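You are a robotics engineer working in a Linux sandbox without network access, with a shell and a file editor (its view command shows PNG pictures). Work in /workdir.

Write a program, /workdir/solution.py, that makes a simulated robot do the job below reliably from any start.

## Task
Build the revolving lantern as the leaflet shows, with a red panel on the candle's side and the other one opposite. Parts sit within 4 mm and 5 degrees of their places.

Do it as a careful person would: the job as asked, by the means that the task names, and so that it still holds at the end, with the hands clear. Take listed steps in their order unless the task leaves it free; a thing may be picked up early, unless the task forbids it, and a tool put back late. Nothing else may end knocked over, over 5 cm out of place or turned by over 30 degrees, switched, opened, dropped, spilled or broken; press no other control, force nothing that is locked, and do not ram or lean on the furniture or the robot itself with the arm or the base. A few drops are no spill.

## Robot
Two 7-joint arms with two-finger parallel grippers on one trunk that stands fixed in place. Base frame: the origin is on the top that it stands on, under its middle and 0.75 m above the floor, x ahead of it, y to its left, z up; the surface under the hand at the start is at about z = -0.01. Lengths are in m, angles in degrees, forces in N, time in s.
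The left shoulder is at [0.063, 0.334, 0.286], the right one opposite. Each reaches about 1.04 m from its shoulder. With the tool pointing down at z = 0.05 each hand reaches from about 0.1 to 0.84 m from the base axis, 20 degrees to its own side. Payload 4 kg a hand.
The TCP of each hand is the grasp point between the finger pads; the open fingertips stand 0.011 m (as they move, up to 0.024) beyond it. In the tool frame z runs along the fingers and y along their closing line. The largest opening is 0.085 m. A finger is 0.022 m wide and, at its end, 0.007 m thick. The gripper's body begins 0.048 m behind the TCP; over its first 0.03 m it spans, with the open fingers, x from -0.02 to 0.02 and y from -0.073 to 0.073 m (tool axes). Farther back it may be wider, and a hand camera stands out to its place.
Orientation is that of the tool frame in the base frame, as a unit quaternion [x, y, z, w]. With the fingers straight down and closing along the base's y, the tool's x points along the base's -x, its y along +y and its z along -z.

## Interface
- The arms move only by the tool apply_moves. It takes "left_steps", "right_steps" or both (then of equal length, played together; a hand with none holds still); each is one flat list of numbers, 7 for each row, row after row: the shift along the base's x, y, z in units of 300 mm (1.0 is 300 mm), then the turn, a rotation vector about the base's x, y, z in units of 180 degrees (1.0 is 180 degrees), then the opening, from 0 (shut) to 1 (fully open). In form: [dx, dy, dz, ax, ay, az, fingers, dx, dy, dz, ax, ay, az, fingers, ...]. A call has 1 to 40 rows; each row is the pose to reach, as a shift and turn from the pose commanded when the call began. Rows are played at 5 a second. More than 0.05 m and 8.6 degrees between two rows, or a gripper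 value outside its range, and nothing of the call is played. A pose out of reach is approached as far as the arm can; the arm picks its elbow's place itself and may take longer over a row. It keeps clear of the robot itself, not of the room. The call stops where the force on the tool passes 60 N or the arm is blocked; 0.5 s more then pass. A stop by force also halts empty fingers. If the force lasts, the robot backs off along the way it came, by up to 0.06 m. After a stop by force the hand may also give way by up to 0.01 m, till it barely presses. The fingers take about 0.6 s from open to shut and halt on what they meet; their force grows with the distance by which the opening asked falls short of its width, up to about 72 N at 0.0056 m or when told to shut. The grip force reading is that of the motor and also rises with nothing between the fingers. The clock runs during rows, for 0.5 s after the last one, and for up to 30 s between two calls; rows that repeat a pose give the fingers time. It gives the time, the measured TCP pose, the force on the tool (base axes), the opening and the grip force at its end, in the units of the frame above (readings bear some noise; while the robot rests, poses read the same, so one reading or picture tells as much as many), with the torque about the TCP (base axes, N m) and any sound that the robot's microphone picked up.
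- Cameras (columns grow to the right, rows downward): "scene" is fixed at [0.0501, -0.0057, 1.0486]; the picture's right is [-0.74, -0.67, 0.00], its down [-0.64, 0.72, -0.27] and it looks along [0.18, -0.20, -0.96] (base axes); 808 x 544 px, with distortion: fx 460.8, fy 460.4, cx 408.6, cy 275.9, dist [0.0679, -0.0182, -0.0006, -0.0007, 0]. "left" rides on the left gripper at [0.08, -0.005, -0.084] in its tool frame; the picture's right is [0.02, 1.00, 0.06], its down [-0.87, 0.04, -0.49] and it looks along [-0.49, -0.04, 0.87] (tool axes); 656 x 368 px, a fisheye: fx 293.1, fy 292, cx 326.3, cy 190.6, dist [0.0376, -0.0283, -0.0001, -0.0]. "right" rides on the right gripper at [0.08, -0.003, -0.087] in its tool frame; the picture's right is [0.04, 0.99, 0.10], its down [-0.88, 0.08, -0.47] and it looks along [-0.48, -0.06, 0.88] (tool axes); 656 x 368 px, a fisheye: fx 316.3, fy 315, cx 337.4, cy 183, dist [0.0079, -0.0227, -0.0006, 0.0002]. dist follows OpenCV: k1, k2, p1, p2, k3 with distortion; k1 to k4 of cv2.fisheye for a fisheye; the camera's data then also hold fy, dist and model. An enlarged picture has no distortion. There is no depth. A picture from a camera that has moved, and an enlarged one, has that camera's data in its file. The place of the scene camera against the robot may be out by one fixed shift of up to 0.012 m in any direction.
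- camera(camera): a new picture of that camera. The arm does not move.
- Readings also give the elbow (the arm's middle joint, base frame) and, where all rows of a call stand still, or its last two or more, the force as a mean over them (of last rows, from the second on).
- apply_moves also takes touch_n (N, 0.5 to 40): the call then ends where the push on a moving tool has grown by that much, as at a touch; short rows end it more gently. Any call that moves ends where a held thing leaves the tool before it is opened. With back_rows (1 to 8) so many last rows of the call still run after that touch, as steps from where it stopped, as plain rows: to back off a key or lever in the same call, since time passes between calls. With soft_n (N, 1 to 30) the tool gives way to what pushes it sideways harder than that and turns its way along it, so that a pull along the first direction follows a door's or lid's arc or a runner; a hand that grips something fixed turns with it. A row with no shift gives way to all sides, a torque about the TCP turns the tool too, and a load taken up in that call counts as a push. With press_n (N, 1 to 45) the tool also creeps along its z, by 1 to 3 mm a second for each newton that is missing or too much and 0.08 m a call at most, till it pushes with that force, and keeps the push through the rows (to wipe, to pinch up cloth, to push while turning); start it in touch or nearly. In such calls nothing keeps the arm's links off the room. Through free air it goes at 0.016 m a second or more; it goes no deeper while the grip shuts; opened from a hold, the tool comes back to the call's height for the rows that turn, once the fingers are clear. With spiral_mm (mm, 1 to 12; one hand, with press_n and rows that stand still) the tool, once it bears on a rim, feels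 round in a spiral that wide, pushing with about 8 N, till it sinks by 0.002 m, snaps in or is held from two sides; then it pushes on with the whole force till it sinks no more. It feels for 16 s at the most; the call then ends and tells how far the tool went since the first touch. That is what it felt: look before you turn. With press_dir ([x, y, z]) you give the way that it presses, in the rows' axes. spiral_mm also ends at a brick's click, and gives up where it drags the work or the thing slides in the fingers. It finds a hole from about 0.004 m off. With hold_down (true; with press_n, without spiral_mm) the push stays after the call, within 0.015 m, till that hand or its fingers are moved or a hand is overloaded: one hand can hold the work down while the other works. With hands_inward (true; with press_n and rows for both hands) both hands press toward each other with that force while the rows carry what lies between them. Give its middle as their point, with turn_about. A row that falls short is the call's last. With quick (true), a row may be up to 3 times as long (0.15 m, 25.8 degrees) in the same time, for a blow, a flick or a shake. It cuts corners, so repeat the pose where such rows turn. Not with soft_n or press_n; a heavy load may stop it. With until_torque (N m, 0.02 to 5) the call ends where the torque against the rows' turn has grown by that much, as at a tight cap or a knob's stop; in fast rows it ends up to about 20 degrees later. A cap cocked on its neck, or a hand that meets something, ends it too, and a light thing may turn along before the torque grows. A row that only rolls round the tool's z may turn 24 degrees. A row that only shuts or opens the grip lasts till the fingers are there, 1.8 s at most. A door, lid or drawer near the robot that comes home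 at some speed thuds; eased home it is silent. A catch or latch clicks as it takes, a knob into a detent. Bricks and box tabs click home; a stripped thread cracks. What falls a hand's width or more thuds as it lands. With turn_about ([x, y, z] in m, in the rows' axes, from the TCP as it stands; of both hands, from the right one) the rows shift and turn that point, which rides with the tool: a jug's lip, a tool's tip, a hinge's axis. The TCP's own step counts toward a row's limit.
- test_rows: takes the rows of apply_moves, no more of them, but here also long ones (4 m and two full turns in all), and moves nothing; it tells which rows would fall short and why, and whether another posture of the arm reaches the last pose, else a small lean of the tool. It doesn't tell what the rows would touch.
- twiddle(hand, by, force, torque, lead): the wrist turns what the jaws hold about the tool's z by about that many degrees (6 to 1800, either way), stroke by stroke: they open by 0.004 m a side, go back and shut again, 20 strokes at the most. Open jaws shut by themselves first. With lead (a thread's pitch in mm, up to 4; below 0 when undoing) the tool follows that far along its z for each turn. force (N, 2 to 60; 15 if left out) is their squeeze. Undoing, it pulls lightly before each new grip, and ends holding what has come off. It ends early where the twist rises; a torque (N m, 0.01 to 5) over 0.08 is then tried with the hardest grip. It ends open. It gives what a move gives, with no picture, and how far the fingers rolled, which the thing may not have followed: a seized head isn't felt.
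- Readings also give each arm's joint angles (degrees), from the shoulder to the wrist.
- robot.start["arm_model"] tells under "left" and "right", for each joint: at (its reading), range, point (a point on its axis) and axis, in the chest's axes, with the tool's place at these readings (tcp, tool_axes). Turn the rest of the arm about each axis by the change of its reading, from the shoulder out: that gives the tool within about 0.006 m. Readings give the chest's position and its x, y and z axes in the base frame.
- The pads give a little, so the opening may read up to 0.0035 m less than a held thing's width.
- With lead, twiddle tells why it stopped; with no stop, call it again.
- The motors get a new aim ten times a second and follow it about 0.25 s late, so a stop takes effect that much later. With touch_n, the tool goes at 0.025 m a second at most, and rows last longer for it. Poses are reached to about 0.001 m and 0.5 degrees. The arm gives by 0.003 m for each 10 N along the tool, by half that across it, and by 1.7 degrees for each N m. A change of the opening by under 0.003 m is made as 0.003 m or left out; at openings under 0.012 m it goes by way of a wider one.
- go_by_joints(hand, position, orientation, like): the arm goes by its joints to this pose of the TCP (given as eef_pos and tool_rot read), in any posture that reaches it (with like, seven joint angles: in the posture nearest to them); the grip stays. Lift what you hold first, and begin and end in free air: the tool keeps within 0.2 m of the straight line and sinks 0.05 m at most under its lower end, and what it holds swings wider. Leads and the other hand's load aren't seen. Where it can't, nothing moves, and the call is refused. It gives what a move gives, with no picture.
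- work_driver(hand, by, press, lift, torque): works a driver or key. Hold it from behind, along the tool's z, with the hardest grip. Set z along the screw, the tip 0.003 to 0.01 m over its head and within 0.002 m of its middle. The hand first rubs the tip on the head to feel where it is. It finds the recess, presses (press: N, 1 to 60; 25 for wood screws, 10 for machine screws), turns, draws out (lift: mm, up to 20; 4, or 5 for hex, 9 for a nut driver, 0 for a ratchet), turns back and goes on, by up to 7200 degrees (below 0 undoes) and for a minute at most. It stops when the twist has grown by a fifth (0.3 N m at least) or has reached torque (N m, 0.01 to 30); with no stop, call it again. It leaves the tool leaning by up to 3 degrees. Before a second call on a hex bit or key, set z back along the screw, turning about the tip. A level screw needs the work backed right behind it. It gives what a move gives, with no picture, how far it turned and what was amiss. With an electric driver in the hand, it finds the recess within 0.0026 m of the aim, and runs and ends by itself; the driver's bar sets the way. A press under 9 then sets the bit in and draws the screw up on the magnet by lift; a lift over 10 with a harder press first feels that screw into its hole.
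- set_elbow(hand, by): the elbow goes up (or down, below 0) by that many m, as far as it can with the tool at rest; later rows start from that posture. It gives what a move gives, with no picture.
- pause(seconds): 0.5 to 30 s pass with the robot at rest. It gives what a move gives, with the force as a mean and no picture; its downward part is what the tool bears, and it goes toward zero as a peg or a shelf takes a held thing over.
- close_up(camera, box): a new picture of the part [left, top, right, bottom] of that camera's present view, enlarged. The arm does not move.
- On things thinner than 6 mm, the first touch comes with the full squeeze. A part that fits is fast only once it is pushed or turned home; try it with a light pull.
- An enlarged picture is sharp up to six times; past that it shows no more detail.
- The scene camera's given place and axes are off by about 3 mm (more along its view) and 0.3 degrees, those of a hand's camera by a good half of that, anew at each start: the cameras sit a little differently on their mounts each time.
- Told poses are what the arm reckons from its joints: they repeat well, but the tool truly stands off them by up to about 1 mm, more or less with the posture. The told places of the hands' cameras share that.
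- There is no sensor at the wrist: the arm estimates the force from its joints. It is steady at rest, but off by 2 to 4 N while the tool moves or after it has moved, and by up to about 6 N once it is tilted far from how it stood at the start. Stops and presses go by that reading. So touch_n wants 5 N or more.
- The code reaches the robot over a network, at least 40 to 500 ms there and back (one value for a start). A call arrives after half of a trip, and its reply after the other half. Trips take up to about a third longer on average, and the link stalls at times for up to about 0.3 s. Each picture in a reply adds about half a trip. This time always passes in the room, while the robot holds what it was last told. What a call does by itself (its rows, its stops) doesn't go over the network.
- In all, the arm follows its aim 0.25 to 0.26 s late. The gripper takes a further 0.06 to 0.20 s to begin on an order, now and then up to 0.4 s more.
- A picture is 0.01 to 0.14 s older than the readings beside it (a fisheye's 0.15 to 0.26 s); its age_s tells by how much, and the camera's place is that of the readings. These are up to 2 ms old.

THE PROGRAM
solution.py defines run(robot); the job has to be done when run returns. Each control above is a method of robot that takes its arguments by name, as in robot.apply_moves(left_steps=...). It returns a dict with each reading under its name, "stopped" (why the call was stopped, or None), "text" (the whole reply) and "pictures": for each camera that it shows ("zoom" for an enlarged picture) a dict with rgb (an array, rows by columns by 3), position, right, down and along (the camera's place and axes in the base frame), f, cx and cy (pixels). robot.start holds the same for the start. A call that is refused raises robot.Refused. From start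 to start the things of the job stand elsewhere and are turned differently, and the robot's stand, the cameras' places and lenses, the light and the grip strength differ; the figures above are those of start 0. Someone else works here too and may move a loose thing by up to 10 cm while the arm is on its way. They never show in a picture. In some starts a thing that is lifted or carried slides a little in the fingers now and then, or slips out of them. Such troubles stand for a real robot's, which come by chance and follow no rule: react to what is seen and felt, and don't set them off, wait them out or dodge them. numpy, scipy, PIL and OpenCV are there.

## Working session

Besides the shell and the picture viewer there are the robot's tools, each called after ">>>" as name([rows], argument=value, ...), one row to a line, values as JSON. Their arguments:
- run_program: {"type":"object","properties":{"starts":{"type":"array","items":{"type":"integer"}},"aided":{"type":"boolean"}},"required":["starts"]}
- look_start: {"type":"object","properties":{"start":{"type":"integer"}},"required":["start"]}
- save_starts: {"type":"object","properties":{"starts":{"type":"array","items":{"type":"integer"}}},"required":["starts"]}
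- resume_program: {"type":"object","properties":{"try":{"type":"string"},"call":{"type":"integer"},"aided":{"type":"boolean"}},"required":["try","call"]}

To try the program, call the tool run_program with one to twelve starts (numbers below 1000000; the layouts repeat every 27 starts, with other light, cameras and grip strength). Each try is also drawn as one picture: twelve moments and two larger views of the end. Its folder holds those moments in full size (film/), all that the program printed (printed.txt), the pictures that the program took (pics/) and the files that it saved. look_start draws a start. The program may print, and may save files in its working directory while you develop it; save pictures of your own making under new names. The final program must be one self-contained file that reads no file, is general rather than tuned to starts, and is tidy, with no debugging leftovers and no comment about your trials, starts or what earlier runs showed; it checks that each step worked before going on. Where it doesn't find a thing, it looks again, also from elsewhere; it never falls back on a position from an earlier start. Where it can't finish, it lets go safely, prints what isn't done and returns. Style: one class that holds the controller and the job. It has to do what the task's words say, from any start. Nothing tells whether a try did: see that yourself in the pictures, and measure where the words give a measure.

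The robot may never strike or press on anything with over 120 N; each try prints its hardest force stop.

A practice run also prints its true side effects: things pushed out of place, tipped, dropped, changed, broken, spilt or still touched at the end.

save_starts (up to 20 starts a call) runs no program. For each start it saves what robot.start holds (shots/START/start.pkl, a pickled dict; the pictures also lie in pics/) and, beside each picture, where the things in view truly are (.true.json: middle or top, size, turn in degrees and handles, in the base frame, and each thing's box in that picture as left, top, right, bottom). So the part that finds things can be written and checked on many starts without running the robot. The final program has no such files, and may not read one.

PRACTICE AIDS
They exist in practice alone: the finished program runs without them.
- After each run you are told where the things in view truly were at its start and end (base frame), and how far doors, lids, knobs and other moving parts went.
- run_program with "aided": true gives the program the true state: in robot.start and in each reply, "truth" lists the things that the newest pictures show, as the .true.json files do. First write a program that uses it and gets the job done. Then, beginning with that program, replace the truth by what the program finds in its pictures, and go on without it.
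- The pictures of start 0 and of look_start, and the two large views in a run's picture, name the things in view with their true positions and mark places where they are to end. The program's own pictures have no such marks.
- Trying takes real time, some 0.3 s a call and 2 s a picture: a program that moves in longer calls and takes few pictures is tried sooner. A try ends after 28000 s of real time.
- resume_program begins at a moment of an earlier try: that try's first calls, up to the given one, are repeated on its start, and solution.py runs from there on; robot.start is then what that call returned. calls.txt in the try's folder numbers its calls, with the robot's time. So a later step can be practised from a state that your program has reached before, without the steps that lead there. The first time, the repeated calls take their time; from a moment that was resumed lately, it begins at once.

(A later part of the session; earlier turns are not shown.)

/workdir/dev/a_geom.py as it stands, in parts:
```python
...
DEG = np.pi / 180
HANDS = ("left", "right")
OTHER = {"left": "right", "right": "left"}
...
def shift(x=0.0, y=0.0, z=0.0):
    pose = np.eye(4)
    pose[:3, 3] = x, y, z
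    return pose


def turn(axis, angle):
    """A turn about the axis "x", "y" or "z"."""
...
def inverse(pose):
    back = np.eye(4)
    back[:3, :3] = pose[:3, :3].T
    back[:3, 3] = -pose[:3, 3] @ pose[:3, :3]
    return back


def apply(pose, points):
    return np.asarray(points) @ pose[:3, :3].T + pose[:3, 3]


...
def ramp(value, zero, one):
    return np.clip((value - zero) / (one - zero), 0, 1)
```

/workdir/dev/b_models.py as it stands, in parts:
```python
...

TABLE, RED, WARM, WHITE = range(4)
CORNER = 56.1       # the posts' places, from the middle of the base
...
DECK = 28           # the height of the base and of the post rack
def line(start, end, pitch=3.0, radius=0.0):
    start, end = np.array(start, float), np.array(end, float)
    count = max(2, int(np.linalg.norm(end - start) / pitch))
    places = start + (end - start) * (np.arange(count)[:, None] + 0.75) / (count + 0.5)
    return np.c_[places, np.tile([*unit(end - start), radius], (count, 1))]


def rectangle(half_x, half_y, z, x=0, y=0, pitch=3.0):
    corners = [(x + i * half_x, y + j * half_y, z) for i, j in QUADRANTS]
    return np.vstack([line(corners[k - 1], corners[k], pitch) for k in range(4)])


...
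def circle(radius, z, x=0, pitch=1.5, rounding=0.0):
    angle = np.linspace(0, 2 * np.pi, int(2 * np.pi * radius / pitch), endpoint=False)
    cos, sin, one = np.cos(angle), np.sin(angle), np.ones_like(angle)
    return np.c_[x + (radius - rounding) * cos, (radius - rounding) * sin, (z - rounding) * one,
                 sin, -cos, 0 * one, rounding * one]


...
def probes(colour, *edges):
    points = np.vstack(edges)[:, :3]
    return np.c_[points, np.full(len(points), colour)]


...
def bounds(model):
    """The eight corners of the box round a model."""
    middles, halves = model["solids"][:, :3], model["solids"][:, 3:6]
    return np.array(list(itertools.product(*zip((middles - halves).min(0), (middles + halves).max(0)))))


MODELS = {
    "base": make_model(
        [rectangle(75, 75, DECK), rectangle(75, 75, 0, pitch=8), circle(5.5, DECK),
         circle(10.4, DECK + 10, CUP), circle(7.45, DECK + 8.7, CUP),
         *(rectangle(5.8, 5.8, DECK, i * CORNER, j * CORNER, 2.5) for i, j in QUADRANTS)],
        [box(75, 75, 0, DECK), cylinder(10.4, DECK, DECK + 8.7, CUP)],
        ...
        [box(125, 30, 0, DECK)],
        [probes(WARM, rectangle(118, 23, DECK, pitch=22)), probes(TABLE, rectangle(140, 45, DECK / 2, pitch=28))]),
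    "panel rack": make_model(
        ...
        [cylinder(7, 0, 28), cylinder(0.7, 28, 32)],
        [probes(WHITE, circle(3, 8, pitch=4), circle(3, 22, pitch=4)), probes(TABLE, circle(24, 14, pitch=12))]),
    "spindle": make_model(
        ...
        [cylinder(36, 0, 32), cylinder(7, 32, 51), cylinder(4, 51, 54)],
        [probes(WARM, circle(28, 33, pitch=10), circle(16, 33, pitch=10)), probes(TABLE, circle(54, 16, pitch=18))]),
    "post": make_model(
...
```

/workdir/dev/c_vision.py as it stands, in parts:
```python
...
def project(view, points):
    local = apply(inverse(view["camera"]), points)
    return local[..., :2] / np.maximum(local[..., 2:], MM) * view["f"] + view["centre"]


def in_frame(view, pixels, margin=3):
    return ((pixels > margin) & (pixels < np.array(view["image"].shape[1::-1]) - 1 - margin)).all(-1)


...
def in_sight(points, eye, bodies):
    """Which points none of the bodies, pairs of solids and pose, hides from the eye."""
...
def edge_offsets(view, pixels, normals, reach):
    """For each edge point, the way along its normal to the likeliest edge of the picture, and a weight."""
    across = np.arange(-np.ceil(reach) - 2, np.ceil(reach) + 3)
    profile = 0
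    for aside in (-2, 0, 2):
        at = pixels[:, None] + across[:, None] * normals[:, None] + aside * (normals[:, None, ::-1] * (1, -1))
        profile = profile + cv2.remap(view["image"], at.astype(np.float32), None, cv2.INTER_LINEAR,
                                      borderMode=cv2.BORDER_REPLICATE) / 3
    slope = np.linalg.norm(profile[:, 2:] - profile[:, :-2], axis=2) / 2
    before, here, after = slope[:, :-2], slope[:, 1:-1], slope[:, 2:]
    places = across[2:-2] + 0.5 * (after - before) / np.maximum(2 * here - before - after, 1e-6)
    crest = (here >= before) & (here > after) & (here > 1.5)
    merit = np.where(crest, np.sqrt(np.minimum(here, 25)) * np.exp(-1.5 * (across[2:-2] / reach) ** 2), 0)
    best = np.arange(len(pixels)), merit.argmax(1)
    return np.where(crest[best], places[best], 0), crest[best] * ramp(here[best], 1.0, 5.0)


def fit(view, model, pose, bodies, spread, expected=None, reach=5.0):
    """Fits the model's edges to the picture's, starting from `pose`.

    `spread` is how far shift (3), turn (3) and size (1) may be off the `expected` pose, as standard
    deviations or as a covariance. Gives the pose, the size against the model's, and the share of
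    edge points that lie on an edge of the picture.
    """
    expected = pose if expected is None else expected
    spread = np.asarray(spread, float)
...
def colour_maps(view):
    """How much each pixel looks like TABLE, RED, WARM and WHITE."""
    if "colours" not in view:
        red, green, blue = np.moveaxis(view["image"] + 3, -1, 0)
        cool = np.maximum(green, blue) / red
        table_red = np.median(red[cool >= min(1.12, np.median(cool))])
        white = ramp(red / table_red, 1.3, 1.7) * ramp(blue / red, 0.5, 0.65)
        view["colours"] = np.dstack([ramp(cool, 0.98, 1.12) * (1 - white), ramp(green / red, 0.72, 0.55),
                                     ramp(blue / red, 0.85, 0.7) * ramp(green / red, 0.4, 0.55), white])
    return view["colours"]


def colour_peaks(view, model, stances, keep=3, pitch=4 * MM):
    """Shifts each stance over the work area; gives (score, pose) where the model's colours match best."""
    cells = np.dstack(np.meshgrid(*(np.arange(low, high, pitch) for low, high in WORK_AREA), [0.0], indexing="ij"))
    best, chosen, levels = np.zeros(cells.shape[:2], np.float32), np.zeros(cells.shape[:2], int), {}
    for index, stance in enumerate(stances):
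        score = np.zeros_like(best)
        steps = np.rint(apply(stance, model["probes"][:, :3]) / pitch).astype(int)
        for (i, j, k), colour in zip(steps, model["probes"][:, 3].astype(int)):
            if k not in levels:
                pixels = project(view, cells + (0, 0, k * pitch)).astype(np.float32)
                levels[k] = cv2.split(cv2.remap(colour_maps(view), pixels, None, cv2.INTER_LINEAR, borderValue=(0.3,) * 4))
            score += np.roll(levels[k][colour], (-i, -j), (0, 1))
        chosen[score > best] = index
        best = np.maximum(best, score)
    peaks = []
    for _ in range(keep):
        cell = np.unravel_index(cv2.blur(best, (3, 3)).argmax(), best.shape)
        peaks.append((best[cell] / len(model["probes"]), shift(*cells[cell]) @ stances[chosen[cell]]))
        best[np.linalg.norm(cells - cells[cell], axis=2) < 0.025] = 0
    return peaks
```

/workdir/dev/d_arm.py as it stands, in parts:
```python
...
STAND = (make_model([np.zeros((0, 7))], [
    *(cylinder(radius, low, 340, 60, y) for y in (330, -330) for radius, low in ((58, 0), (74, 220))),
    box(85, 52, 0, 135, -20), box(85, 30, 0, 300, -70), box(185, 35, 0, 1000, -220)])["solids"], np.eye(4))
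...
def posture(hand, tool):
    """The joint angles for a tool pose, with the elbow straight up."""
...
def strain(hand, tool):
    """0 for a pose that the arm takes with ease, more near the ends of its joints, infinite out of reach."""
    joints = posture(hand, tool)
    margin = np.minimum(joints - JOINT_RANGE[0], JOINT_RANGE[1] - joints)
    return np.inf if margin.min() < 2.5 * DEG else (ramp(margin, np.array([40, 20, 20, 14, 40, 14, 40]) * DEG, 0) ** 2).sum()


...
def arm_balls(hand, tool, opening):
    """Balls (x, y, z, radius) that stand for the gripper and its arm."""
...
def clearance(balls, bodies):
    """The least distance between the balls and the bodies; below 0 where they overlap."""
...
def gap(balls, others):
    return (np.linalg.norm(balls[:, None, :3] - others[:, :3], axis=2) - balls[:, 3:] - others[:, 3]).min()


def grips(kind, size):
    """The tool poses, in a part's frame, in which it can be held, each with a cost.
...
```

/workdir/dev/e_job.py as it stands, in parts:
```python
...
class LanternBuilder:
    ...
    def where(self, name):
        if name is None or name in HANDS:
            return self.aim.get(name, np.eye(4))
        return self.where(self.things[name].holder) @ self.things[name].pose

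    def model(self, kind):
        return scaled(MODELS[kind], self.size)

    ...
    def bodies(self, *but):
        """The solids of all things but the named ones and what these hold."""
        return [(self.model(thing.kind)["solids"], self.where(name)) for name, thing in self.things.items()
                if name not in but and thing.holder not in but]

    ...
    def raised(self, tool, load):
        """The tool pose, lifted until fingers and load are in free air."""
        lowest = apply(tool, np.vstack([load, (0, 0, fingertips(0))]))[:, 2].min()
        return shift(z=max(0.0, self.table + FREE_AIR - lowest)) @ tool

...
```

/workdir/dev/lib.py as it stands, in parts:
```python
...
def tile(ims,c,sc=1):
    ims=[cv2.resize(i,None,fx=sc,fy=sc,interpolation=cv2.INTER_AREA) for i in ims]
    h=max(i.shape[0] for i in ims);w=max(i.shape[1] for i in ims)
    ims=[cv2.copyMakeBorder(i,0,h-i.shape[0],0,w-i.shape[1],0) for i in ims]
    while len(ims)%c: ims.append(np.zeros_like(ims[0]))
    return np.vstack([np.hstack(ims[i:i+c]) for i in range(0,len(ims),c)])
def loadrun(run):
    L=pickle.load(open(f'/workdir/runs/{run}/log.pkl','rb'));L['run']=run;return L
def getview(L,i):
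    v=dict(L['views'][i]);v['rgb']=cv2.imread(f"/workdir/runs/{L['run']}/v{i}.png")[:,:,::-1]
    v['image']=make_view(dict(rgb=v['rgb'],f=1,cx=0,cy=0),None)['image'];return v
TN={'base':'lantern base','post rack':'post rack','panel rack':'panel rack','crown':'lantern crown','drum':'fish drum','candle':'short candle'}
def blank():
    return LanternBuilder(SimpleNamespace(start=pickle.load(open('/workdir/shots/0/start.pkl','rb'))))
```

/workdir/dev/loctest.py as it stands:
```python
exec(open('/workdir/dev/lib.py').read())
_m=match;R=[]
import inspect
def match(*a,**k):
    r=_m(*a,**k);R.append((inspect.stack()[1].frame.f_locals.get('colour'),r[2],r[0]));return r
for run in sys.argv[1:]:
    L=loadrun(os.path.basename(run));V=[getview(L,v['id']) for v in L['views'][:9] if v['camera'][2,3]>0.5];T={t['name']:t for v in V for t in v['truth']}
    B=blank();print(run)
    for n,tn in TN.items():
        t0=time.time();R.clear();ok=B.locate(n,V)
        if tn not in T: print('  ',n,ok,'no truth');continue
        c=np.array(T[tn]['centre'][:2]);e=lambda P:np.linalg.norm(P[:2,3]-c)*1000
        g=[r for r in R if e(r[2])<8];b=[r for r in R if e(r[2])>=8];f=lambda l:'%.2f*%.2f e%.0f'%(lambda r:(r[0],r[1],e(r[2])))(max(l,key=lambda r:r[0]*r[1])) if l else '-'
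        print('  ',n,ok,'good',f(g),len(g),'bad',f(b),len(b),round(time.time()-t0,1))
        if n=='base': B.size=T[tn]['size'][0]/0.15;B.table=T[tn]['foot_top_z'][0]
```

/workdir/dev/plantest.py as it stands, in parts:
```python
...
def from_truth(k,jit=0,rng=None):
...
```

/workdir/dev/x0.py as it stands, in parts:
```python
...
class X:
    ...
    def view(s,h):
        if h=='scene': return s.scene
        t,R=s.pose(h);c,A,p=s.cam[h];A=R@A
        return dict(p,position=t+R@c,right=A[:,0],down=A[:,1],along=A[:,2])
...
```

View /workdir/tmp/a.png

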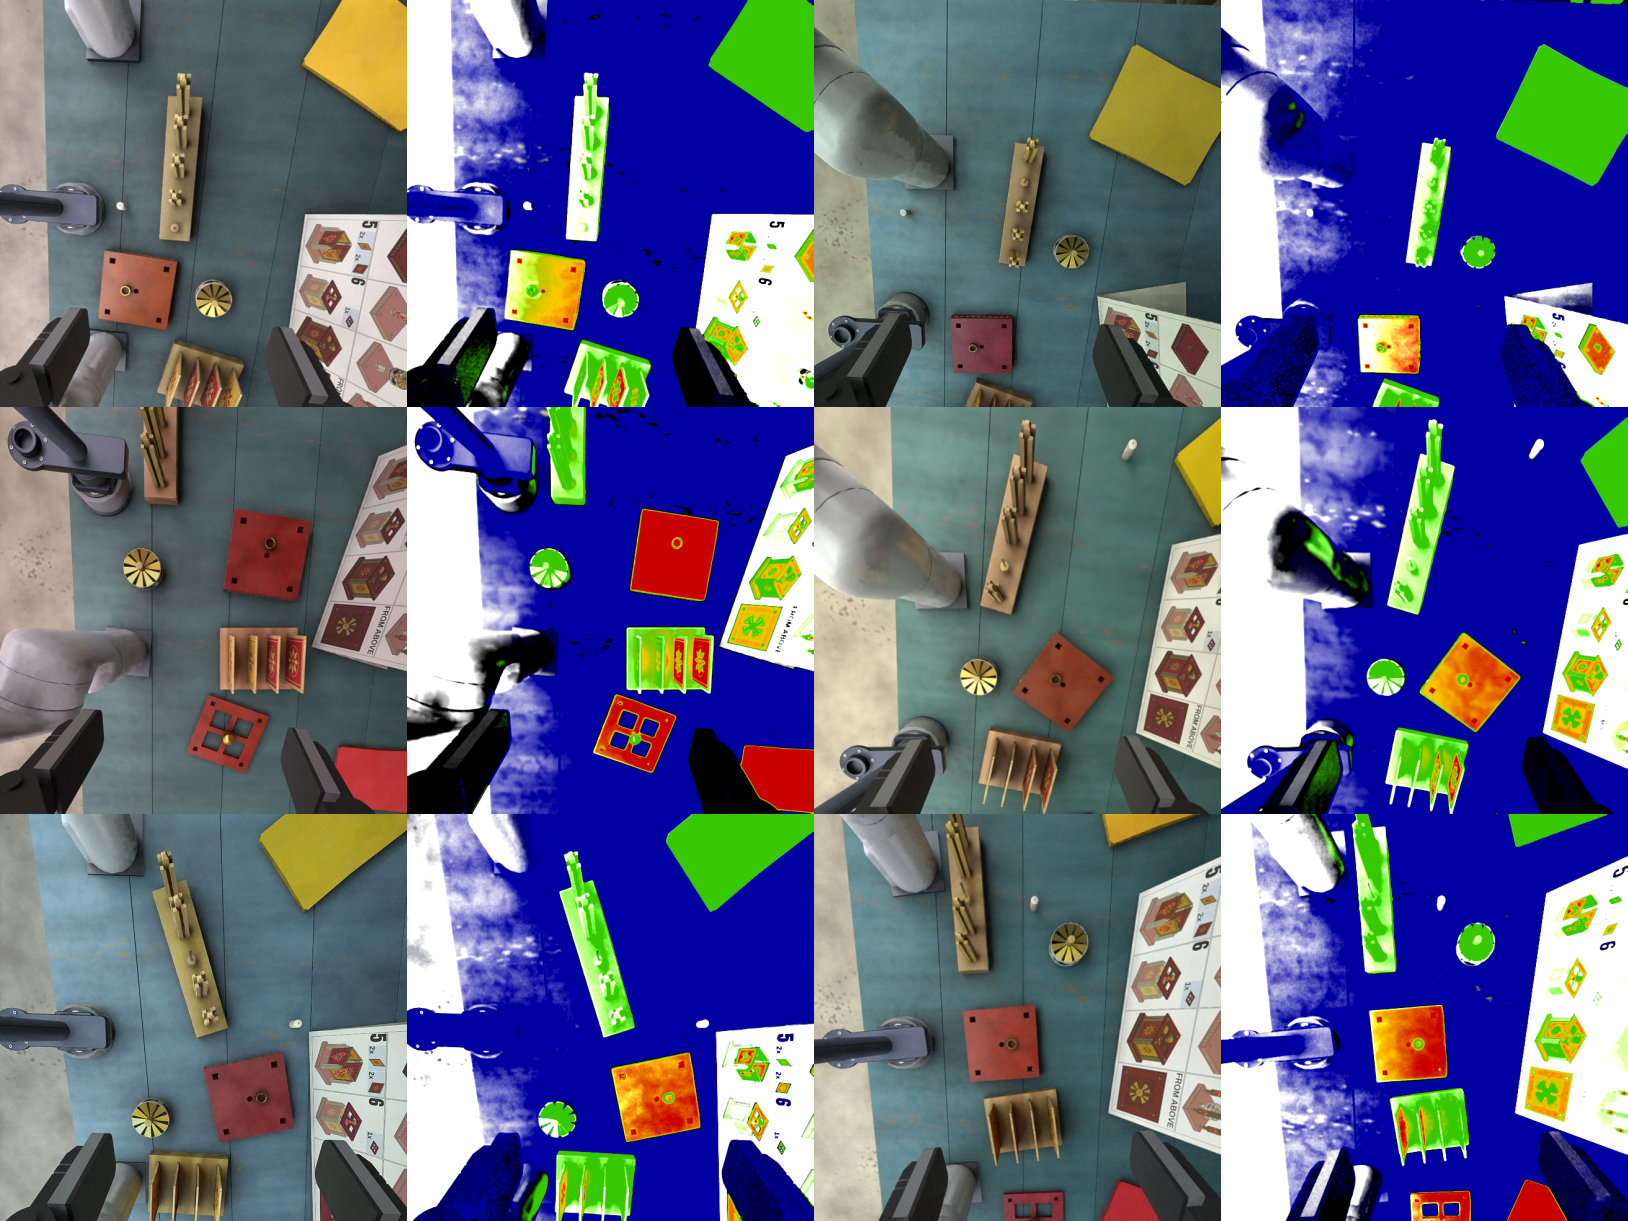

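```bash
cd /workdir && cat > tmp/cs.py <<'E'
exec(open('/workdir/dev/lib.py').read())
np.set_printoptions(precision=2)
for run in sorted(glob.glob('/workdir/runs/014*')):
    L=loadrun(os.path.basename(run));V=[getview(L,i) for i in range(2,7)];S={}
    for v in V:
        R,G,B=np.moveaxis(v['image']+3,-1,0);u=np.log(2*R/(G+B));m=u<min(-0.15,np.median(u));ut=np.median(u[m]);Rt=np.median(R[m]);F=np.dstack([u,u-ut,G/R,B/R,R/Rt])
        S.setdefault('ut',[]).append([[ut]*5])
        def add(n,P):
            px=project(v,P);k=in_frame(v,px)&in_sight(P,v['camera'][:3,3],[v['fingers'],STAND]);c,r=np.rint(px[k]).astype(int).T;S.setdefault(n,[]).append(F[r,c])
        for t in v['truth']:
            for n in('base','crown','drum','candle'):
                if TN[n]==t['name']:
                    P=shift(*t['centre'][:2],t['foot_top_z'][0])@turn('z',t['yaw']*DEG);pr=MODELS[n]['probes']
                    add(n,apply(P,pr[pr[:,3]>0,:3]))
        add('table',np.array([(x,y,0) for x in(-0.03,0,0.03) for y in(.1,.13,.16,.19,-.1,-.13,-.16,-.2,-.45,-.5,.45,.5)]))
    print(run[-9:],np.array(S.pop('ut'))[:,0,0])
    for n,a in S.items():
        a=np.vstack(a);print('   ',n.ljust(7),*np.percentile(a,[10,50,90],axis=0).T)
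E
python3 tmp/cs.py
```

```text
14_start0 [-0.19 -0.21 -0.21 -0.21 -0.2 ]
    base    [0.46 0.64 0.84] [0.67 0.85 1.05] [0.51 0.6  0.68] [0.35 0.47 0.58] [1.88 2.12 2.47]
    candle  [0.07 0.08 0.1 ] [0.28 0.29 0.31] [0.95 0.95 0.98] [0.86 0.89 0.91] [1.19 1.67 2.98]
    drum    [0.3  0.46 0.56] [0.5  0.66 0.77] [0.79 0.83 0.92] [0.36 0.44 0.58] [0.9  1.68 3.04]
    crown   [0.75 0.86 0.98] [0.96 1.06 1.19] [0.45 0.49 0.53] [0.3  0.36 0.42] [1.63 1.79 2.06]
    table   [-0.18 -0.17 -0.14] [0.03 0.04 0.06] [1.13 1.16 1.17] [1.17 1.21 1.23] [1.32 1.43 1.58]
4_start12 [-0.3  -0.37 -0.36 -0.37 -0.35]
    base    [0.2  0.5  0.65] [0.57 0.87 1.02] [0.49 0.58 0.8 ] [0.56 0.63 0.83] [1.28 1.56 1.75]
    candle  [-0.02  0.01  0.02] [0.34 0.37 0.39] [1.05 1.07 1.09] [0.89 0.92 0.96] [1.03 1.88 2.75]
    drum    [0.24 0.4  0.47] [0.56 0.75 0.82] [0.89 0.93 0.98] [0.36 0.42 0.58] [0.72 1.17 2.33]
    crown   [0.64 0.81 0.93] [1.   1.16 1.28] [0.39 0.45 0.53] [0.4  0.45 0.52] [1.37 1.48 1.6 ]
    table   [-0.33 -0.32 -0.28] [0.03 0.05 0.07] [1.32 1.35 1.37] [1.32 1.39 1.42] [1.35 1.51 1.63]
4_start13 [-0.37 -0.38 -0.36 -0.38 -0.4 ]
    base    [0.58 0.83 1.1 ] [0.94 1.2  1.48] [0.38 0.47 0.58] [0.28 0.4  0.54] [1.93 2.2  2.41]
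    candle  [0.04 0.05 0.08] [0.4  0.42 0.45] [0.96 0.99 1.01] [0.88 0.91 0.94] [1.86 2.96 3.18]
    drum    [0.3  0.44 0.56] [0.67 0.81 0.93] [0.84 0.89 0.94] [0.31 0.4  0.57] [0.88 1.52 2.8 ]
    crown   [0.69 0.85 0.96] [1.06 1.22 1.33] [0.36 0.4  0.48] [0.41 0.46 0.53] [1.96 2.09 2.21]
    table   [-0.34 -0.32 -0.3 ] [0.03 0.05 0.07] [1.32 1.35 1.38] [1.38 1.4  1.44] [1.3  1.47 1.6 ]
14_start2 [-0.18 -0.2  -0.19 -0.2  -0.2 ]
    base    [0.99 1.12 1.28] [1.19 1.31 1.48] [0.29 0.34 0.37] [0.27 0.32 0.37] [1.52 1.65 1.78]
    candle  [0.07 0.12 0.16] [0.27 0.31 0.34] [0.91 0.93 0.97] [0.79 0.84 0.89] [2.04 2.62 3.01]
    drum    [0.26 0.47 0.59] [0.45 0.67 0.78] [0.76 0.8  0.92] [0.35 0.44 0.63] [1.06 2.26 3.02]
    crown   [0.94 1.08 1.18] [1.14 1.27 1.37] [0.34 0.37 0.42] [0.27 0.31 0.37] [1.88 2.02 2.2 ]
    table   [-0.14 -0.13 -0.11] [0.05 0.06 0.08] [1.11 1.13 1.14] [1.13 1.15 1.17] [1.4  1.5  1.63]
14_start5 [-0.25 -0.27 -0.29 -0.29 -0.3 ]
    base    [0.8  0.94 1.03] [1.07 1.22 1.3 ] [0.45 0.48 0.53] [0.27 0.31 0.37] [1.52 1.65 1.81]
    candle  [0.07 0.09 0.1 ] [0.34 0.35 0.35] [0.96 0.98 1.  ] [0.84 0.85 0.87] [1.64 2.31 2.88]
    drum    [0.17 0.46 0.59] [0.44 0.73 0.85] [0.78 0.83 1.  ] [0.33 0.42 0.69] [1.2  2.56 3.44]
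    crown   [1.02 1.13 1.25] [1.32 1.42 1.54] [0.29 0.32 0.36] [0.28 0.32 0.36] [1.84 1.97 2.11]
    table   [-0.26 -0.24 -0.1 ] [0.02 0.05 0.15] [1.16 1.3  1.33] [1.04 1.23 1.26] [1.4  1.5  1.66]
14_start6 [-0.22 -0.32 -0.32 -0.3  -0.31]
    base    [0.65 0.74 0.87] [0.97 1.06 1.18] [0.42 0.47 0.51] [0.42 0.48 0.53] [1.23 1.37 1.53]
    candle  [-0.04 -0.02 -0.01] [0.28 0.29 0.31] [1.06 1.07 1.08] [0.95 0.97 1.  ] [1.56 2.07 2.53]
    drum    [0.08 0.36 0.5 ] [0.39 0.68 0.81] [0.88 0.93 1.08] [0.34 0.45 0.76] [0.74 1.67 2.22]
    crown   [1.   1.08 1.19] [1.3  1.38 1.49] [0.39 0.42 0.44] [0.22 0.26 0.29] [1.32 1.43 1.58]
    table   [-0.3  -0.28 -0.2 ] [0.02 0.03 0.06] [1.19 1.26 1.28] [1.26 1.38 1.42] [1.3  1.43 1.55]
```

```bash
cd /workdir && python3 - <<'E'
s=open('dev/c_vision.py').read()
a=s.index("        cool = np.maximum(green");b=s.index('    return view["colours"]')
s=s[:a]+'''        warmth = np.log(2 * red / (green + blue))
        table = warmth <= min(-0.12, np.percentile(warmth, 30))
        warmth -= np.median(warmth[table])
        redness = (red - green) / np.maximum(red - np.minimum(green, blue), 1)
        pale = ramp(np.minimum(green, blue) / red, 0.68, 0.78) * ramp(red / np.median(red[table]), 0.7, 1.1)
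        view["colours"] = np.dstack([ramp(warmth, 0.21, 0.12), ramp(warmth, 0.35, 0.55) * ramp(redness, 0.53, 0.68),
                                     ramp(warmth, 0.28, 0.42) * ramp(redness, 0.85, 0.65), ramp(warmth, 0.12, 0.21) * pale])
'''+s[b:]
s=s.replace('''        score = np.zeros_like(best)
''','''        sums = np.zeros((2, *best.shape), np.float32)
''').replace('''            score += np.roll(levels[k][colour], (-i, -j), (0, 1))
''','''            sums[min(colour, 1)] += np.roll(levels[k][colour], (-i, -j), (0, 1))
        score = sums.prod(0) / np.bincount(model["probes"][:, 3] != TABLE).prod()
''').replace('best[cell] / len(model["probes"])','best[cell]').replace("borderValue=(0.3,) * 4","borderValue=(0.5,) * 4")
a=s.index("    profile = 0\n");b=s.index("def fit(")
s=s[:a]+'''    at = pixels[:, None] + across[:, None] * normals[:, None]
    profiles = np.stack([cv2.remap(view["image"], (at + aside * normals[:, None, ::-1] * (1, -1)).astype(np.float32),
                                   None, cv2.INTER_LINEAR, borderMode=cv2.BORDER_REPLICATE) for aside in (-1.5, 0, 1.5)])
    slope = np.linalg.norm((profiles[:, :, 2:] - profiles[:, :, :-2]).mean(0), axis=2) / 2
    before, here, after = slope[:, :-2], slope[:, 1:-1], slope[:, 2:]
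    askew = np.linalg.norm(profiles[2] - profiles[0], axis=2)[:, 2:-2] / 3 / (here + 0.5)
    places = across[2:-2] + 0.5 * (after - before) / np.maximum(2 * here - before - after, 1e-6)
    crest = ((here >= before) & (here > after) & (here > 1.5)) * ramp(askew, 0.55, 0.3)
    merit = crest * np.sqrt(np.minimum(here, 25)) * np.exp(-1.5 * (across[2:-2] / reach) ** 2)
    best = np.arange(len(pixels)), merit.argmax(1)
    return np.where(crest[best], places[best], 0), crest[best] * ramp(here[best], 1.0, 5.0)


'''+s[b:]
open('dev/c_vision.py','w').write(s)
s=open('dev/loctest.py').read()
s=s.replace("    B=blank();","""    for n,ks in(('post rack',('lantern post','spindle')),('panel rack',('red panel','yellow panel'))):
        T.setdefault(n,dict(centre=np.mean(list({tuple(t['centre']) for v in V for t in v['truth'] if t['name'] in ks}),0)))
    B=blank();""")
open('dev/loctest.py','w').write(s)
E
python3 dev/loctest.py runs/014*
```

```text
runs/014_start0
   base True good 1.00*0.81 e2 7 bad 0.72*0.58 e446 8 2.1
   post rack True good 0.93*0.71 e3 2 bad 0.77*0.56 e52 3 2.4
   panel rack True good 0.97*0.69 e4 3 bad 0.68*0.20 e735 2 1.5
   crown True good 1.00*0.98 e3 2 bad - 0 0.5
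   drum True good 1.00*0.86 e3 4 bad 0.78*0.39 e374 1 0.3
   candle True good 1.00*0.79 e4 3 bad 0.83*0.59 e110 2 0.3
runs/014_start12
   base True good 0.95*0.80 e1 3 bad 0.92*0.48 e9 12 2.2
   post rack True good 0.86*0.84 e1 3 bad 0.74*0.59 e46 2 2.3
   panel rack True good 0.98*0.78 e1 3 bad 0.73*0.14 e702 2 1.4
   crown True good 1.00*0.94 e3 2 bad - 0 0.5
   drum True good 0.96*0.83 e2 3 bad 0.78*0.41 e117 2 0.3
   candle True good - 0 bad 0.94*0.40 e381 5 0.3
runs/014_start13
   base True good 0.98*0.92 e2 6 bad 0.98*0.57 e8 9 2.2
   post rack True good 0.83*0.60 e2 3 bad 0.69*0.50 e48 2 2.4
   panel rack True good 0.86*0.72 e2 3 bad 0.73*0.14 e654 2 1.4
   crown True good 1.00*0.96 e3 3 bad - 0 0.6
   drum True good 1.00*0.82 e2 3 bad 0.77*0.40 e180 2 0.3
   candle True good 0.91*0.96 e1 3 bad 0.91*0.32 e505 2 0.3
runs/014_start2
   base True good 1.00*0.77 e2 11 bad 0.71*0.61 e402 4 2.0
   post rack True good 0.81*0.68 e1 3 bad 0.69*0.51 e51 2 2.4
   panel rack False good - 0 bad 0.77*0.17 e676 5 1.5
   crown True good 1.00*0.97 e2 2 bad - 0 0.5
   drum True good 1.00*0.70 e1 4 bad 0.75*0.36 e168 1 0.3
   candle True good 1.00*0.96 e2 3 bad 0.82*0.55 e414 2 0.3
runs/014_start5
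   base True good 1.00*0.70 e1 9 bad 0.81*0.37 e577 6 2.2
   post rack True good 0.94*0.64 e1 2 bad 0.76*0.52 e51 3 2.4
   panel rack True good 0.87*0.69 e2 3 bad 0.59*0.33 e718 2 1.4
   crown True good 0.98*0.96 e1 3 bad - 0 0.6
   drum True good 1.00*0.72 e0 3 bad 0.79*0.49 e175 2 0.3
   candle True good 1.00*0.99 e1 2 bad 0.87*0.62 e312 3 0.3
runs/014_start6
   base True good 1.00*0.91 e2 7 bad 0.71*0.60 e417 8 2.3
   post rack True good 0.96*0.67 e2 3 bad 0.74*0.53 e53 2 2.3
   panel rack True good 0.81*0.82 e2 2 bad 0.77*0.19 e704 3 1.4
   crown True good 1.00*0.97 e1 2 bad - 0 0.5
   drum True good 0.99*0.65 e1 3 bad 0.78*0.37 e402 2 0.3
   candle True good 1.00*0.97 e1 3 bad 0.79*0.61 e425 2 0.3
```

```bash
cd /workdir && cat > tmp/t.py <<'E'
exec(open('/workdir/dev/lib.py').read())
ims=[]
for run,X in(('014_start12',(0.015,0.234,0.007)),('014_start0',(0.095,0.013,0.007))):
  L=loadrun(run)
  for i in (3,4):
    v=getview(L,i);c=colour_maps(v);cm=np.clip(c@np.array([(160,0,0),(0,0,200),(0,200,55),(255,255,255)]),0,255).astype(np.uint8)
    pk=colour_peaks(v,MODELS['candle'],[shift(z=-0.008)],5);print([(round(float(s),2),P[:2,3]) for s,P in pk])
    for P in (X,pk[0][1][:3,3]+(0,0,.014),pk[1][1][:3,3]+(0,0,.014)):
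        u=project(v,np.array(P))
        ims+=[cv2.resize(cv2.getRectSubPix(np.ascontiguousarray(a),(64,64),tuple(u)),None,fx=4,fy=4,interpolation=0) for a in(v['rgb'][:,:,::-1],cm)]
cv2.imwrite('tmp/a.png',tile(ims,6))
E
python3 tmp/t.py
```

```text
[(0.91, array([ 0.02 , -0.196])), (0.8, array([0.016, 0.232])), (0.93, array([0.356, 0.068])), (0.89, array([0.384, 0.044])), (0.81, array([0.076, 0.236]))]
[(1.0, array([ 0.016, -0.204])), (0.79, array([0.012, 0.236])), (0.84, array([-0.028, -0.204])), (0.99, array([0.38, 0.04])), (0.84, array([0.356, 0.06 ]))]
[(1.0, array([0.088, 0.008])), (0.75, array([0.068, 0.108])), (0.62, array([0.64 , 0.028])), (0.51, array([-0.188, -0.024])), (0.61, array([-0.168, -0.096]))]
[(1.0, array([0.092, 0.012])), (0.87, array([-0.024,  0.044])), (0.83, array([-0.028, -0.044])), (0.85, array([ 0.02, -0.04])), (0.84, array([0.016, 0.04 ]))]
```

View /workdir/tmp/a.png

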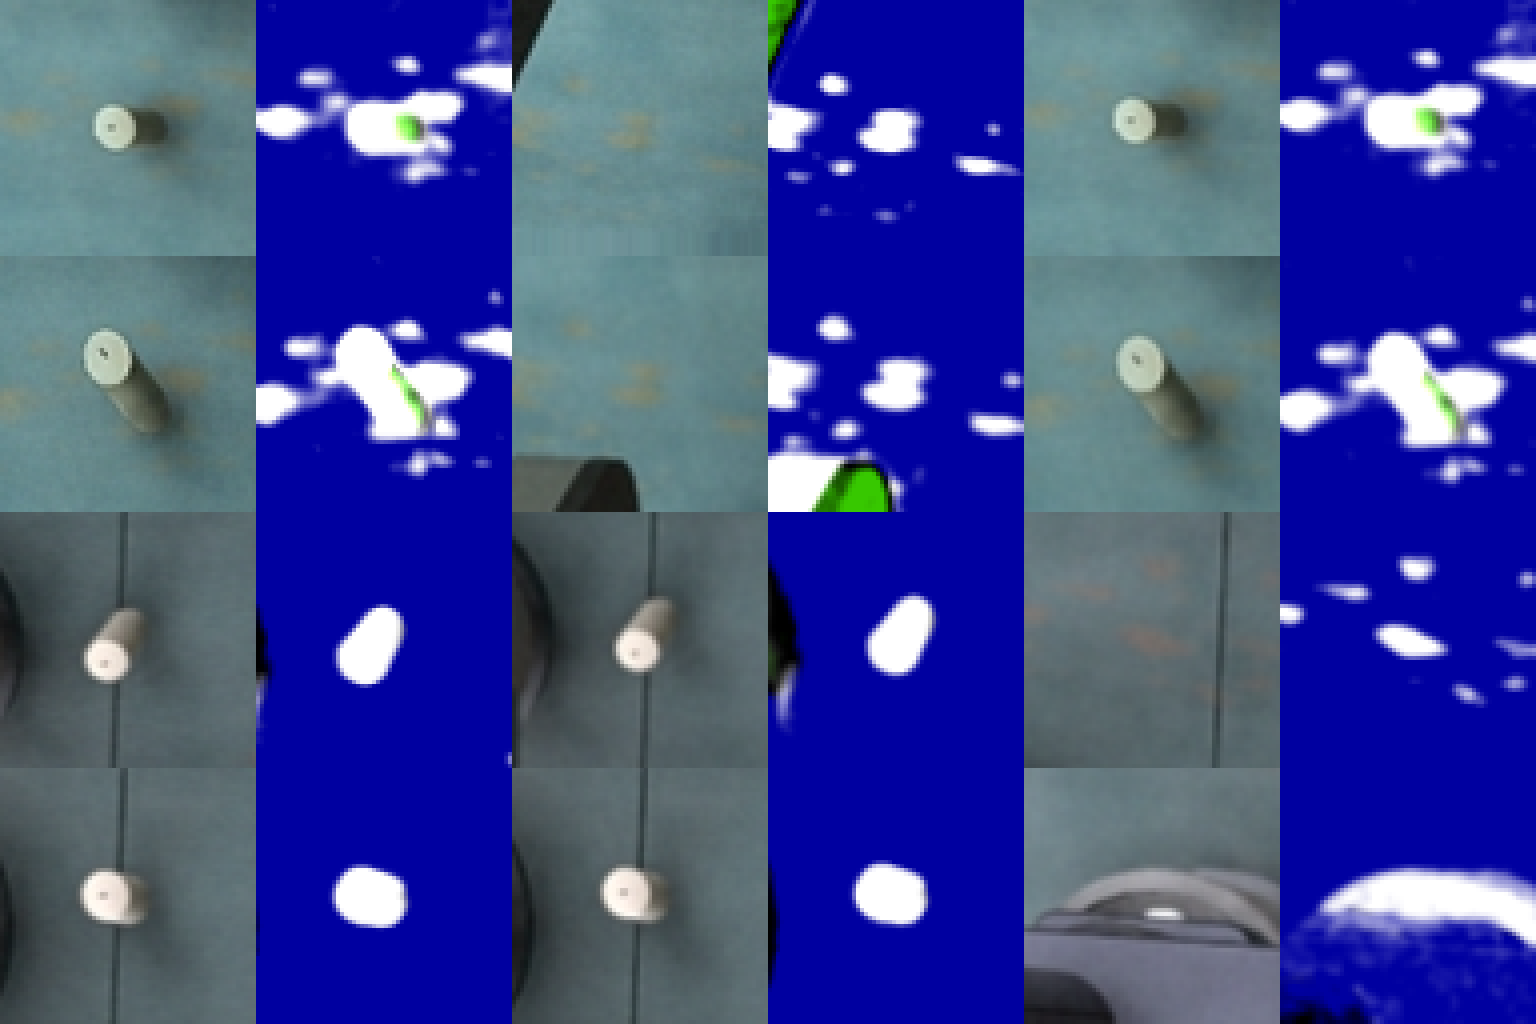

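```bash
cd /workdir && python3 - <<'E'
s=open('dev/c_vision.py').read()
a=s.index("        table = warmth <=");b=s.index('    return view["colours"]')
s=s[:a]+'''        warmth -= np.median(warmth[warmth <= min(-0.12, np.percentile(warmth, 30))])
        redness = (red - green) / np.maximum(red - np.minimum(green, blue), 1)
        lustre = red / cv2.medianBlur(np.minimum(red, 255).astype(np.uint8), 61)
        view["colours"] = [ramp(warmth, 0.26, 0.14), ramp(warmth, 0.25, 0.4),
                           ramp(warmth, 0.35, 0.55) * ramp(redness, 0.53, 0.68),
                           ramp(warmth, 0.28, 0.42) * ramp(redness, 0.7, 0.55),
                           ramp(lustre, 1.15, 1.4) * ramp(np.minimum(green, blue) / red, 0.68, 0.78)]
'''+s[b:]
s=s.replace("TABLE, RED, WARM and WHITE","TABLE, WARM, RED, GOLD and WHITE")
s=s.replace("""            if k not in levels:""","""            if (k, colour) not in levels:""").replace("""levels[k] = cv2.split(cv2.remap(colour_maps(view), pixels, None, cv2.INTER_LINEAR, borderValue=(0.5,) * 4))""","""levels[k, colour] = cv2.remap(colour_maps(view)[colour], pixels, None, cv2.INTER_LINEAR, borderValue=0.5)""").replace("levels[k][colour]","levels[k, colour]")
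s=s.replace("warmth <= min(-0.12, np.percentile(warmth, 30))","warmth <= max(-0.12, np.percentile(warmth, 20))")
open('dev/c_vision.py','w').write(s)
s=open('dev/b_models.py').read()
s=s.replace("TABLE, RED, WARM, WHITE = range(4)","TABLE, WARM, RED, GOLD, WHITE = range(5)").replace("probes(WARM, circle(28","probes(GOLD, circle(28")
s=s.replace("probes(WHITE, circle(3, 8, pitch=4), circle(3, 22, pitch=4)), probes(TABLE, circle(24, 14, pitch=12))","probes(WHITE, circle(3.5, 28, pitch=2.7)), probes(TABLE, circle(15, 24, pitch=9), circle(26, 14, pitch=14))")
s=s.replace("probes(TABLE, rectangle(140, 45, DECK / 2, pitch=28))]),","""probes(TABLE, rectangle(140, 45, DECK / 2, pitch=40)),
         probes(TABLE, *(line((x, -30, DECK), (x, 30, DECK), 10) for x in (-142, 142)))]),""")
open('dev/b_models.py','w').write(s)
E
python3 dev/loctest.py runs/014* | grep -v -e crown -e base
```

```text
runs/014_start0
   post rack True good 1.00*0.65 e3 3 bad 0.67*0.15 e371 2 2.4
   panel rack True good 0.99*0.69 e4 3 bad 0.80*0.33 e265 2 1.5
   drum True good 1.00*0.86 e3 4 bad 0.78*0.39 e374 1 0.3
   candle True good 1.00*0.79 e4 3 bad 0.90*0.40 e338 2 0.3
runs/014_start12
   post rack True good 0.83*0.84 e1 3 bad 0.73*0.15 e265 2 2.4
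   panel rack True good 1.00*0.78 e1 3 bad 0.89*0.39 e186 2 1.3
   drum True good 1.00*0.83 e2 3 bad 0.78*0.41 e117 2 0.3
   candle True good 0.83*0.59 e0 2 bad 0.79*0.42 e191 3 0.3
runs/014_start13
   post rack True good 0.94*0.59 e2 3 bad 0.71*0.30 e740 2 2.4
   panel rack True good 1.00*0.71 e2 3 bad 0.77*0.26 e262 2 1.4
   drum True good 1.00*0.82 e2 3 bad 0.77*0.42 e182 2 0.3
   candle True good 0.97*0.96 e1 3 bad 0.62*0.50 e225 2 0.3
runs/014_start2
   post rack True good 0.89*0.63 e2 3 bad 0.66*0.11 e369 2 2.3
   panel rack True good 0.91*0.64 e3 1 bad 0.78*0.20 e224 4 1.5
   drum True good 0.98*0.70 e1 4 bad 0.58*0.11 e589 1 0.3
   candle True good 0.99*0.96 e2 3 bad 0.95*0.38 e488 2 0.3
runs/014_start5
   post rack True good 0.88*0.63 e1 3 bad 0.64*0.52 e51 2 2.4
   panel rack True good 0.92*0.69 e2 3 bad 0.87*0.18 e487 2 1.4
   drum True good 0.99*0.72 e0 3 bad 0.81*0.49 e175 2 0.3
   candle True good 0.97*0.99 e1 2 bad 0.62*0.58 e546 3 0.3
runs/014_start6
   post rack True good 0.93*0.67 e2 3 bad 0.69*0.14 e326 2 2.4
   panel rack True good 0.90*0.82 e2 3 bad 0.85*0.20 e230 2 1.4
   drum True good 0.95*0.65 e1 3 bad 0.78*0.37 e402 2 0.3
   candle True good 1.00*0.97 e1 3 bad 0.92*0.55 e559 2 0.3
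```

```bash
cd /workdir && cat > tmp/t.py <<'E'
__name__='x';exec(open('/workdir/dev/plantest.py').read())
B=from_truth(6);n='red panel 1'
for h in HANDS:
  oa=arm_balls(OTHER[h],B.rest[OTHER[h]],0.085)
  for c,G in grips('panel',B.size):
    load=apply(inverse(G),bounds(B.model('panel')))
    for a in (0,np.pi):
        low=B.where(n)@turn('z',a)@G;T=[low,shift(z=.05)@low,B.raised(low,load)]
        st=[strain(h,t) for t in T]
        if np.isinf(st).sum()>1: continue
        bl=[arm_balls(h,t,0.02) for t in T]
        print(h,round(np.degrees(np.arcsin(G[2,0]))),round(c,1),round(a),np.round(st,1),np.round([clearance(b,B.bodies(n))*1000 for b in bl]),np.round([clearance(b,[STAND])*1000 for b in bl]),np.round([gap(b,oa)*1000 for b in bl]),np.round(posture(h,T[0])/DEG),np.round(posture(h,T[2])/DEG))
E
python3 tmp/t.py
```

```text
left 0 0.0 0 [0.8 0.8 inf] [ 17.  35. 165.] [-34. -39. -18.] [-34. -35. -37.] [ -82.   57.    0.   49.   -0.   74. -170.] [ -82.   63.    0.    0.   -0.  117. -170.]
left 0 0.0 3 [ 0.  0. inf] [ 17.  35. 165.] [-34. -39. -18.] [-34. -35. -37.] [-82.  57.   0.  49.   0.  74.  10.] [-82.  63.   0.   0.   0. 117.  10.]
left 12 0.1 3 [0. 0. 0.] [ 17.  35. 173.] [-36. -37. -16.] [  7.   8. -33.] [-81.  48.   0.  70.  -3.  50.  12.] [-81.  41.   0.  47.  -2.  80.  11.]
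left 12 1.1 3 [0. 0. 0.] [ 17.  35. 173.] [-36. -36. -12.] [ 21.  21. -28.] [-81.  46.   0.  74.  -3.  48.  13.] [-81.  38.   0.  52.  -2.  78.  11.]
left -12 0.1 0 [0.7 0.7 0.7] [ 17.  35. 173.] [-28. -37. -16.] [ 7.  8. -8.] [ -81.   48.    0.   70.   -3.   50. -168.] [ -81.   41.    0.   47.   -2.   80. -169.]
left -12 1.1 0 [0.6 0.7 0.7] [ 17.  35. 173.] [-17. -27. -12.] [21. 21.  3.] [ -81.   46.    0.   74.   -3.   48. -167.] [ -81.   38.    0.   52.   -2.   78. -169.]
left 24 0.5 3 [0. 0. 0.] [ 16.  36. 173.] [-31. -31. -15.] [ 65.  42. -16.] [-80.  42.   0.  87. -11.  28.  20.] [-80.  31.   0.  68.  -6.  57.  14.]
left 24 1.5 3 [0. 0. 0.] [ 16.  36. 173.] [-23. -23.  -9.] [80. 49. -4.] [-79.  40.   0.  91. -12.  26.  22.] [-79.  29.   0.  72.  -6.  56.  15.]
left -24 0.5 0 [0.4 0.5 0.6] [ 16.  36. 173.] [-18. -25. -15.] [65. 59.  5.] [ -80.   42.    0.   87.  -11.   28. -160.] [ -80.   31.    0.   68.   -6.   57. -166.]
left -24 1.5 0 [0.3 0.4 0.6] [ 16.  36. 173.] [ -4. -20.  -9.] [80. 73. 14.] [ -79.   40.    0.   91.  -12.   26. -158.] [ -79.   29.    0.   72.   -6.   56. -165.]
left 36 1.2 3 [0. 0. 0.] [ 13.  36. 174.] [-10. -14. -13.] [104.  63.   0.] [-78.  40.   0. 101. -62.   9.  73.] [-78.  24.   0.  85. -14.  36.  22.]
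left 36 2.2 3 [0. 0. 0.] [ 13.  36. 174.] [-4. -7. -5.] [112.  73.   8.] [-78.  38.   0. 104. -74.   9.  85.] [-78.  22.   0.  89. -15.  35.  24.]
left -36 1.2 0 [0.  0.  0.3] [ 13.  36. 174.] [ -6. -14. -13.] [127. 104.  20.] [ -78.   40.    0.  101.  -62.    9. -107.] [ -78.   24.    0.   85.  -14.   36. -158.]
left -36 2.2 0 [0.  0.  0.3] [ 13.  36. 174.] [ 8. -7. -5.] [143. 117.  31.] [-78.  38.   0. 104. -74.   9. -95.] [ -78.   22.    0.   89.  -15.   35. -156.]
left 46 1.9 3 [0.4 0.  0. ] [ 10.  36. 174.] [ -0.  -7. -11.] [128.  89.  13.] [ -77.   41.    0.  110. -145.   19.  157.] [-77.  21.   0.  98. -34.  19.  44.]
left 46 2.9 3 [0.5 0.  0. ] [ 11.  36. 174.] [ 8.  5. -2.] [137. 101.  24.] [ -76.   40.    0.  113. -147.   21.  160.] [-76.  19.   0. 101. -37.  19.  47.]
left -46 1.9 0 [0.1 0.  0. ] [ 10.  36. 174.] [  2.  -7. -11.] [170. 127.  36.] [ -77.   41.    0.  110. -145.   19.  -23.] [ -77.   21.    0.   98.  -34.   19. -136.]
left -46 2.9 0 [0.1 0.  0. ] [ 11.  36. 174.] [14.  5. -2.] [177. 134.  49.] [ -76.   40.    0.  113. -147.   21.  -20.] [ -76.   19.    0.  101.  -37.   19. -133.]
left 54 2.7 3 [1.1 0.7 0. ] [  5.  36. 174.] [ 7.  4. -9.] [149. 107.  26.] [ -76.   44.    0.  116. -157.   35.  170.] [-76.  20.   0. 107. -89.  13.  99.]
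left 54 3.7 3 [1.1 0.8 0. ] [  8.  36. 174.] [12. 15. -1.] [156. 114.  39.] [ -75.   43.    0.  119. -157.   37.  172.] [-75.  19.   0. 109. -93.  14. 103.]
left -54 2.7 0 [0.3 0.2 0. ] [  5.  36. 174.] [ 7.  4. -9.] [184. 141.  51.] [ -76.   44.    0.  116. -157.   35.  -10.] [-76.  20.   0. 107. -89.  13. -81.]
left -54 3.7 0 [0.3 0.2 0. ] [  8.  36. 174.] [12. 15. -1.] [191. 149.  64.] [ -75.   43.    0.  119. -157.   37.   -8.] [-75.  19.   0. 109. -93.  14. -77.]
right 36 1.2 3 [inf 1.4 0.4] [ 13.  36. 174.] [-10. -14. -13.] [372. 367. 375.] [ 65.  22.   0. 146. -19.  47. 174.] [ 65.  -8.   0. 125. -14.  97. 159.]
right 36 2.2 3 [inf 1.1 0.4] [ 13.  36. 174.] [-4. -7. -5.] [356. 350. 359.] [ 66.  23.   0. 144. -17.  49. 174.] [ 66.  -6.   0. 123. -13.  97. 161.]
right -36 1.2 0 [inf 0.7 0. ] [ 13.  36. 174.] [ -6. -14. -13.] [372. 367. 375.] [ 65.  22.   0. 146. -19.  47.  -6.] [ 65.  -8.   0. 125. -14.  97. -21.]
right -36 2.2 0 [inf 0.4 0. ] [ 13.  36. 174.] [ 8. -7. -5.] [356. 350. 359.] [ 66.  23.   0. 144. -17.  49.  -6.] [ 66.  -6.   0. 123. -13.  97. -19.]
right -46 1.9 0 [0.5 0.3 0. ] [ 10.  36. 174.] [  2.  -7. -11.] [333. 328. 329.] [ 69.  32.   0. 141. -18.  53.  -3.] [ 69.   1.   0. 124. -14.  99. -16.]
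right -46 1.9 3 [inf 0.7 0. ] [ 10.  36. 174.] [-16. -18. -21.] [638. 611. 553.] [-71.  32.   0. 145.  20.  49.   2.] [-71.  -2.   0. 128.  15.  99.  18.]
right -46 2.9 0 [0.2 0.1 0. ] [ 11.  36. 174.] [14.  5. -2.] [319. 312. 312.] [ 70.  33.   0. 138. -16.  55.  -4.] [ 70.   3.   0. 122. -13.  99. -15.]
right -46 2.9 3 [0.6 0.4 0. ] [ 11.  36. 174.] [ -3.  -7. -13.] [639. 614. 559.] [-72.  32.   0. 142.  18.  52.   3.] [-72.  -0.   0. 125.  14.  99.  16.]
right -54 2.7 0 [0.1 0.1 0. ] [  5.  36. 174.] [ 7.  4. -9.] [303. 306. 297.] [ 70.  40.   0. 136. -17.  58.  -1.] [ 70.   8.   0. 124. -14. 100. -13.]
right -54 2.7 3 [0.5 0.4 0. ] [  5.  36. 174.] [-10. -10. -19.] [657. 633. 573.] [-73.  40.   0. 141.  19.  54.  -0.] [-73.   5.   0. 128.  16.  99.  14.]
right -54 3.7 0 [0. 0. 0.] [  8.  36. 174.] [14. 15. -1.] [290. 290. 281.] [ 71.  40.   0. 133. -15.  60.  -2.] [ 71.  10.   0. 122. -14. 101. -13.]
right -54 3.7 3 [0.2 0.2 0. ] [  8.  36. 174.] [  2.   1. -14.] [657. 635. 578.] [-74.  40.   0. 138.  17.  57.   1.] [-74.   7.   0. 125.  15. 100.  13.]
```

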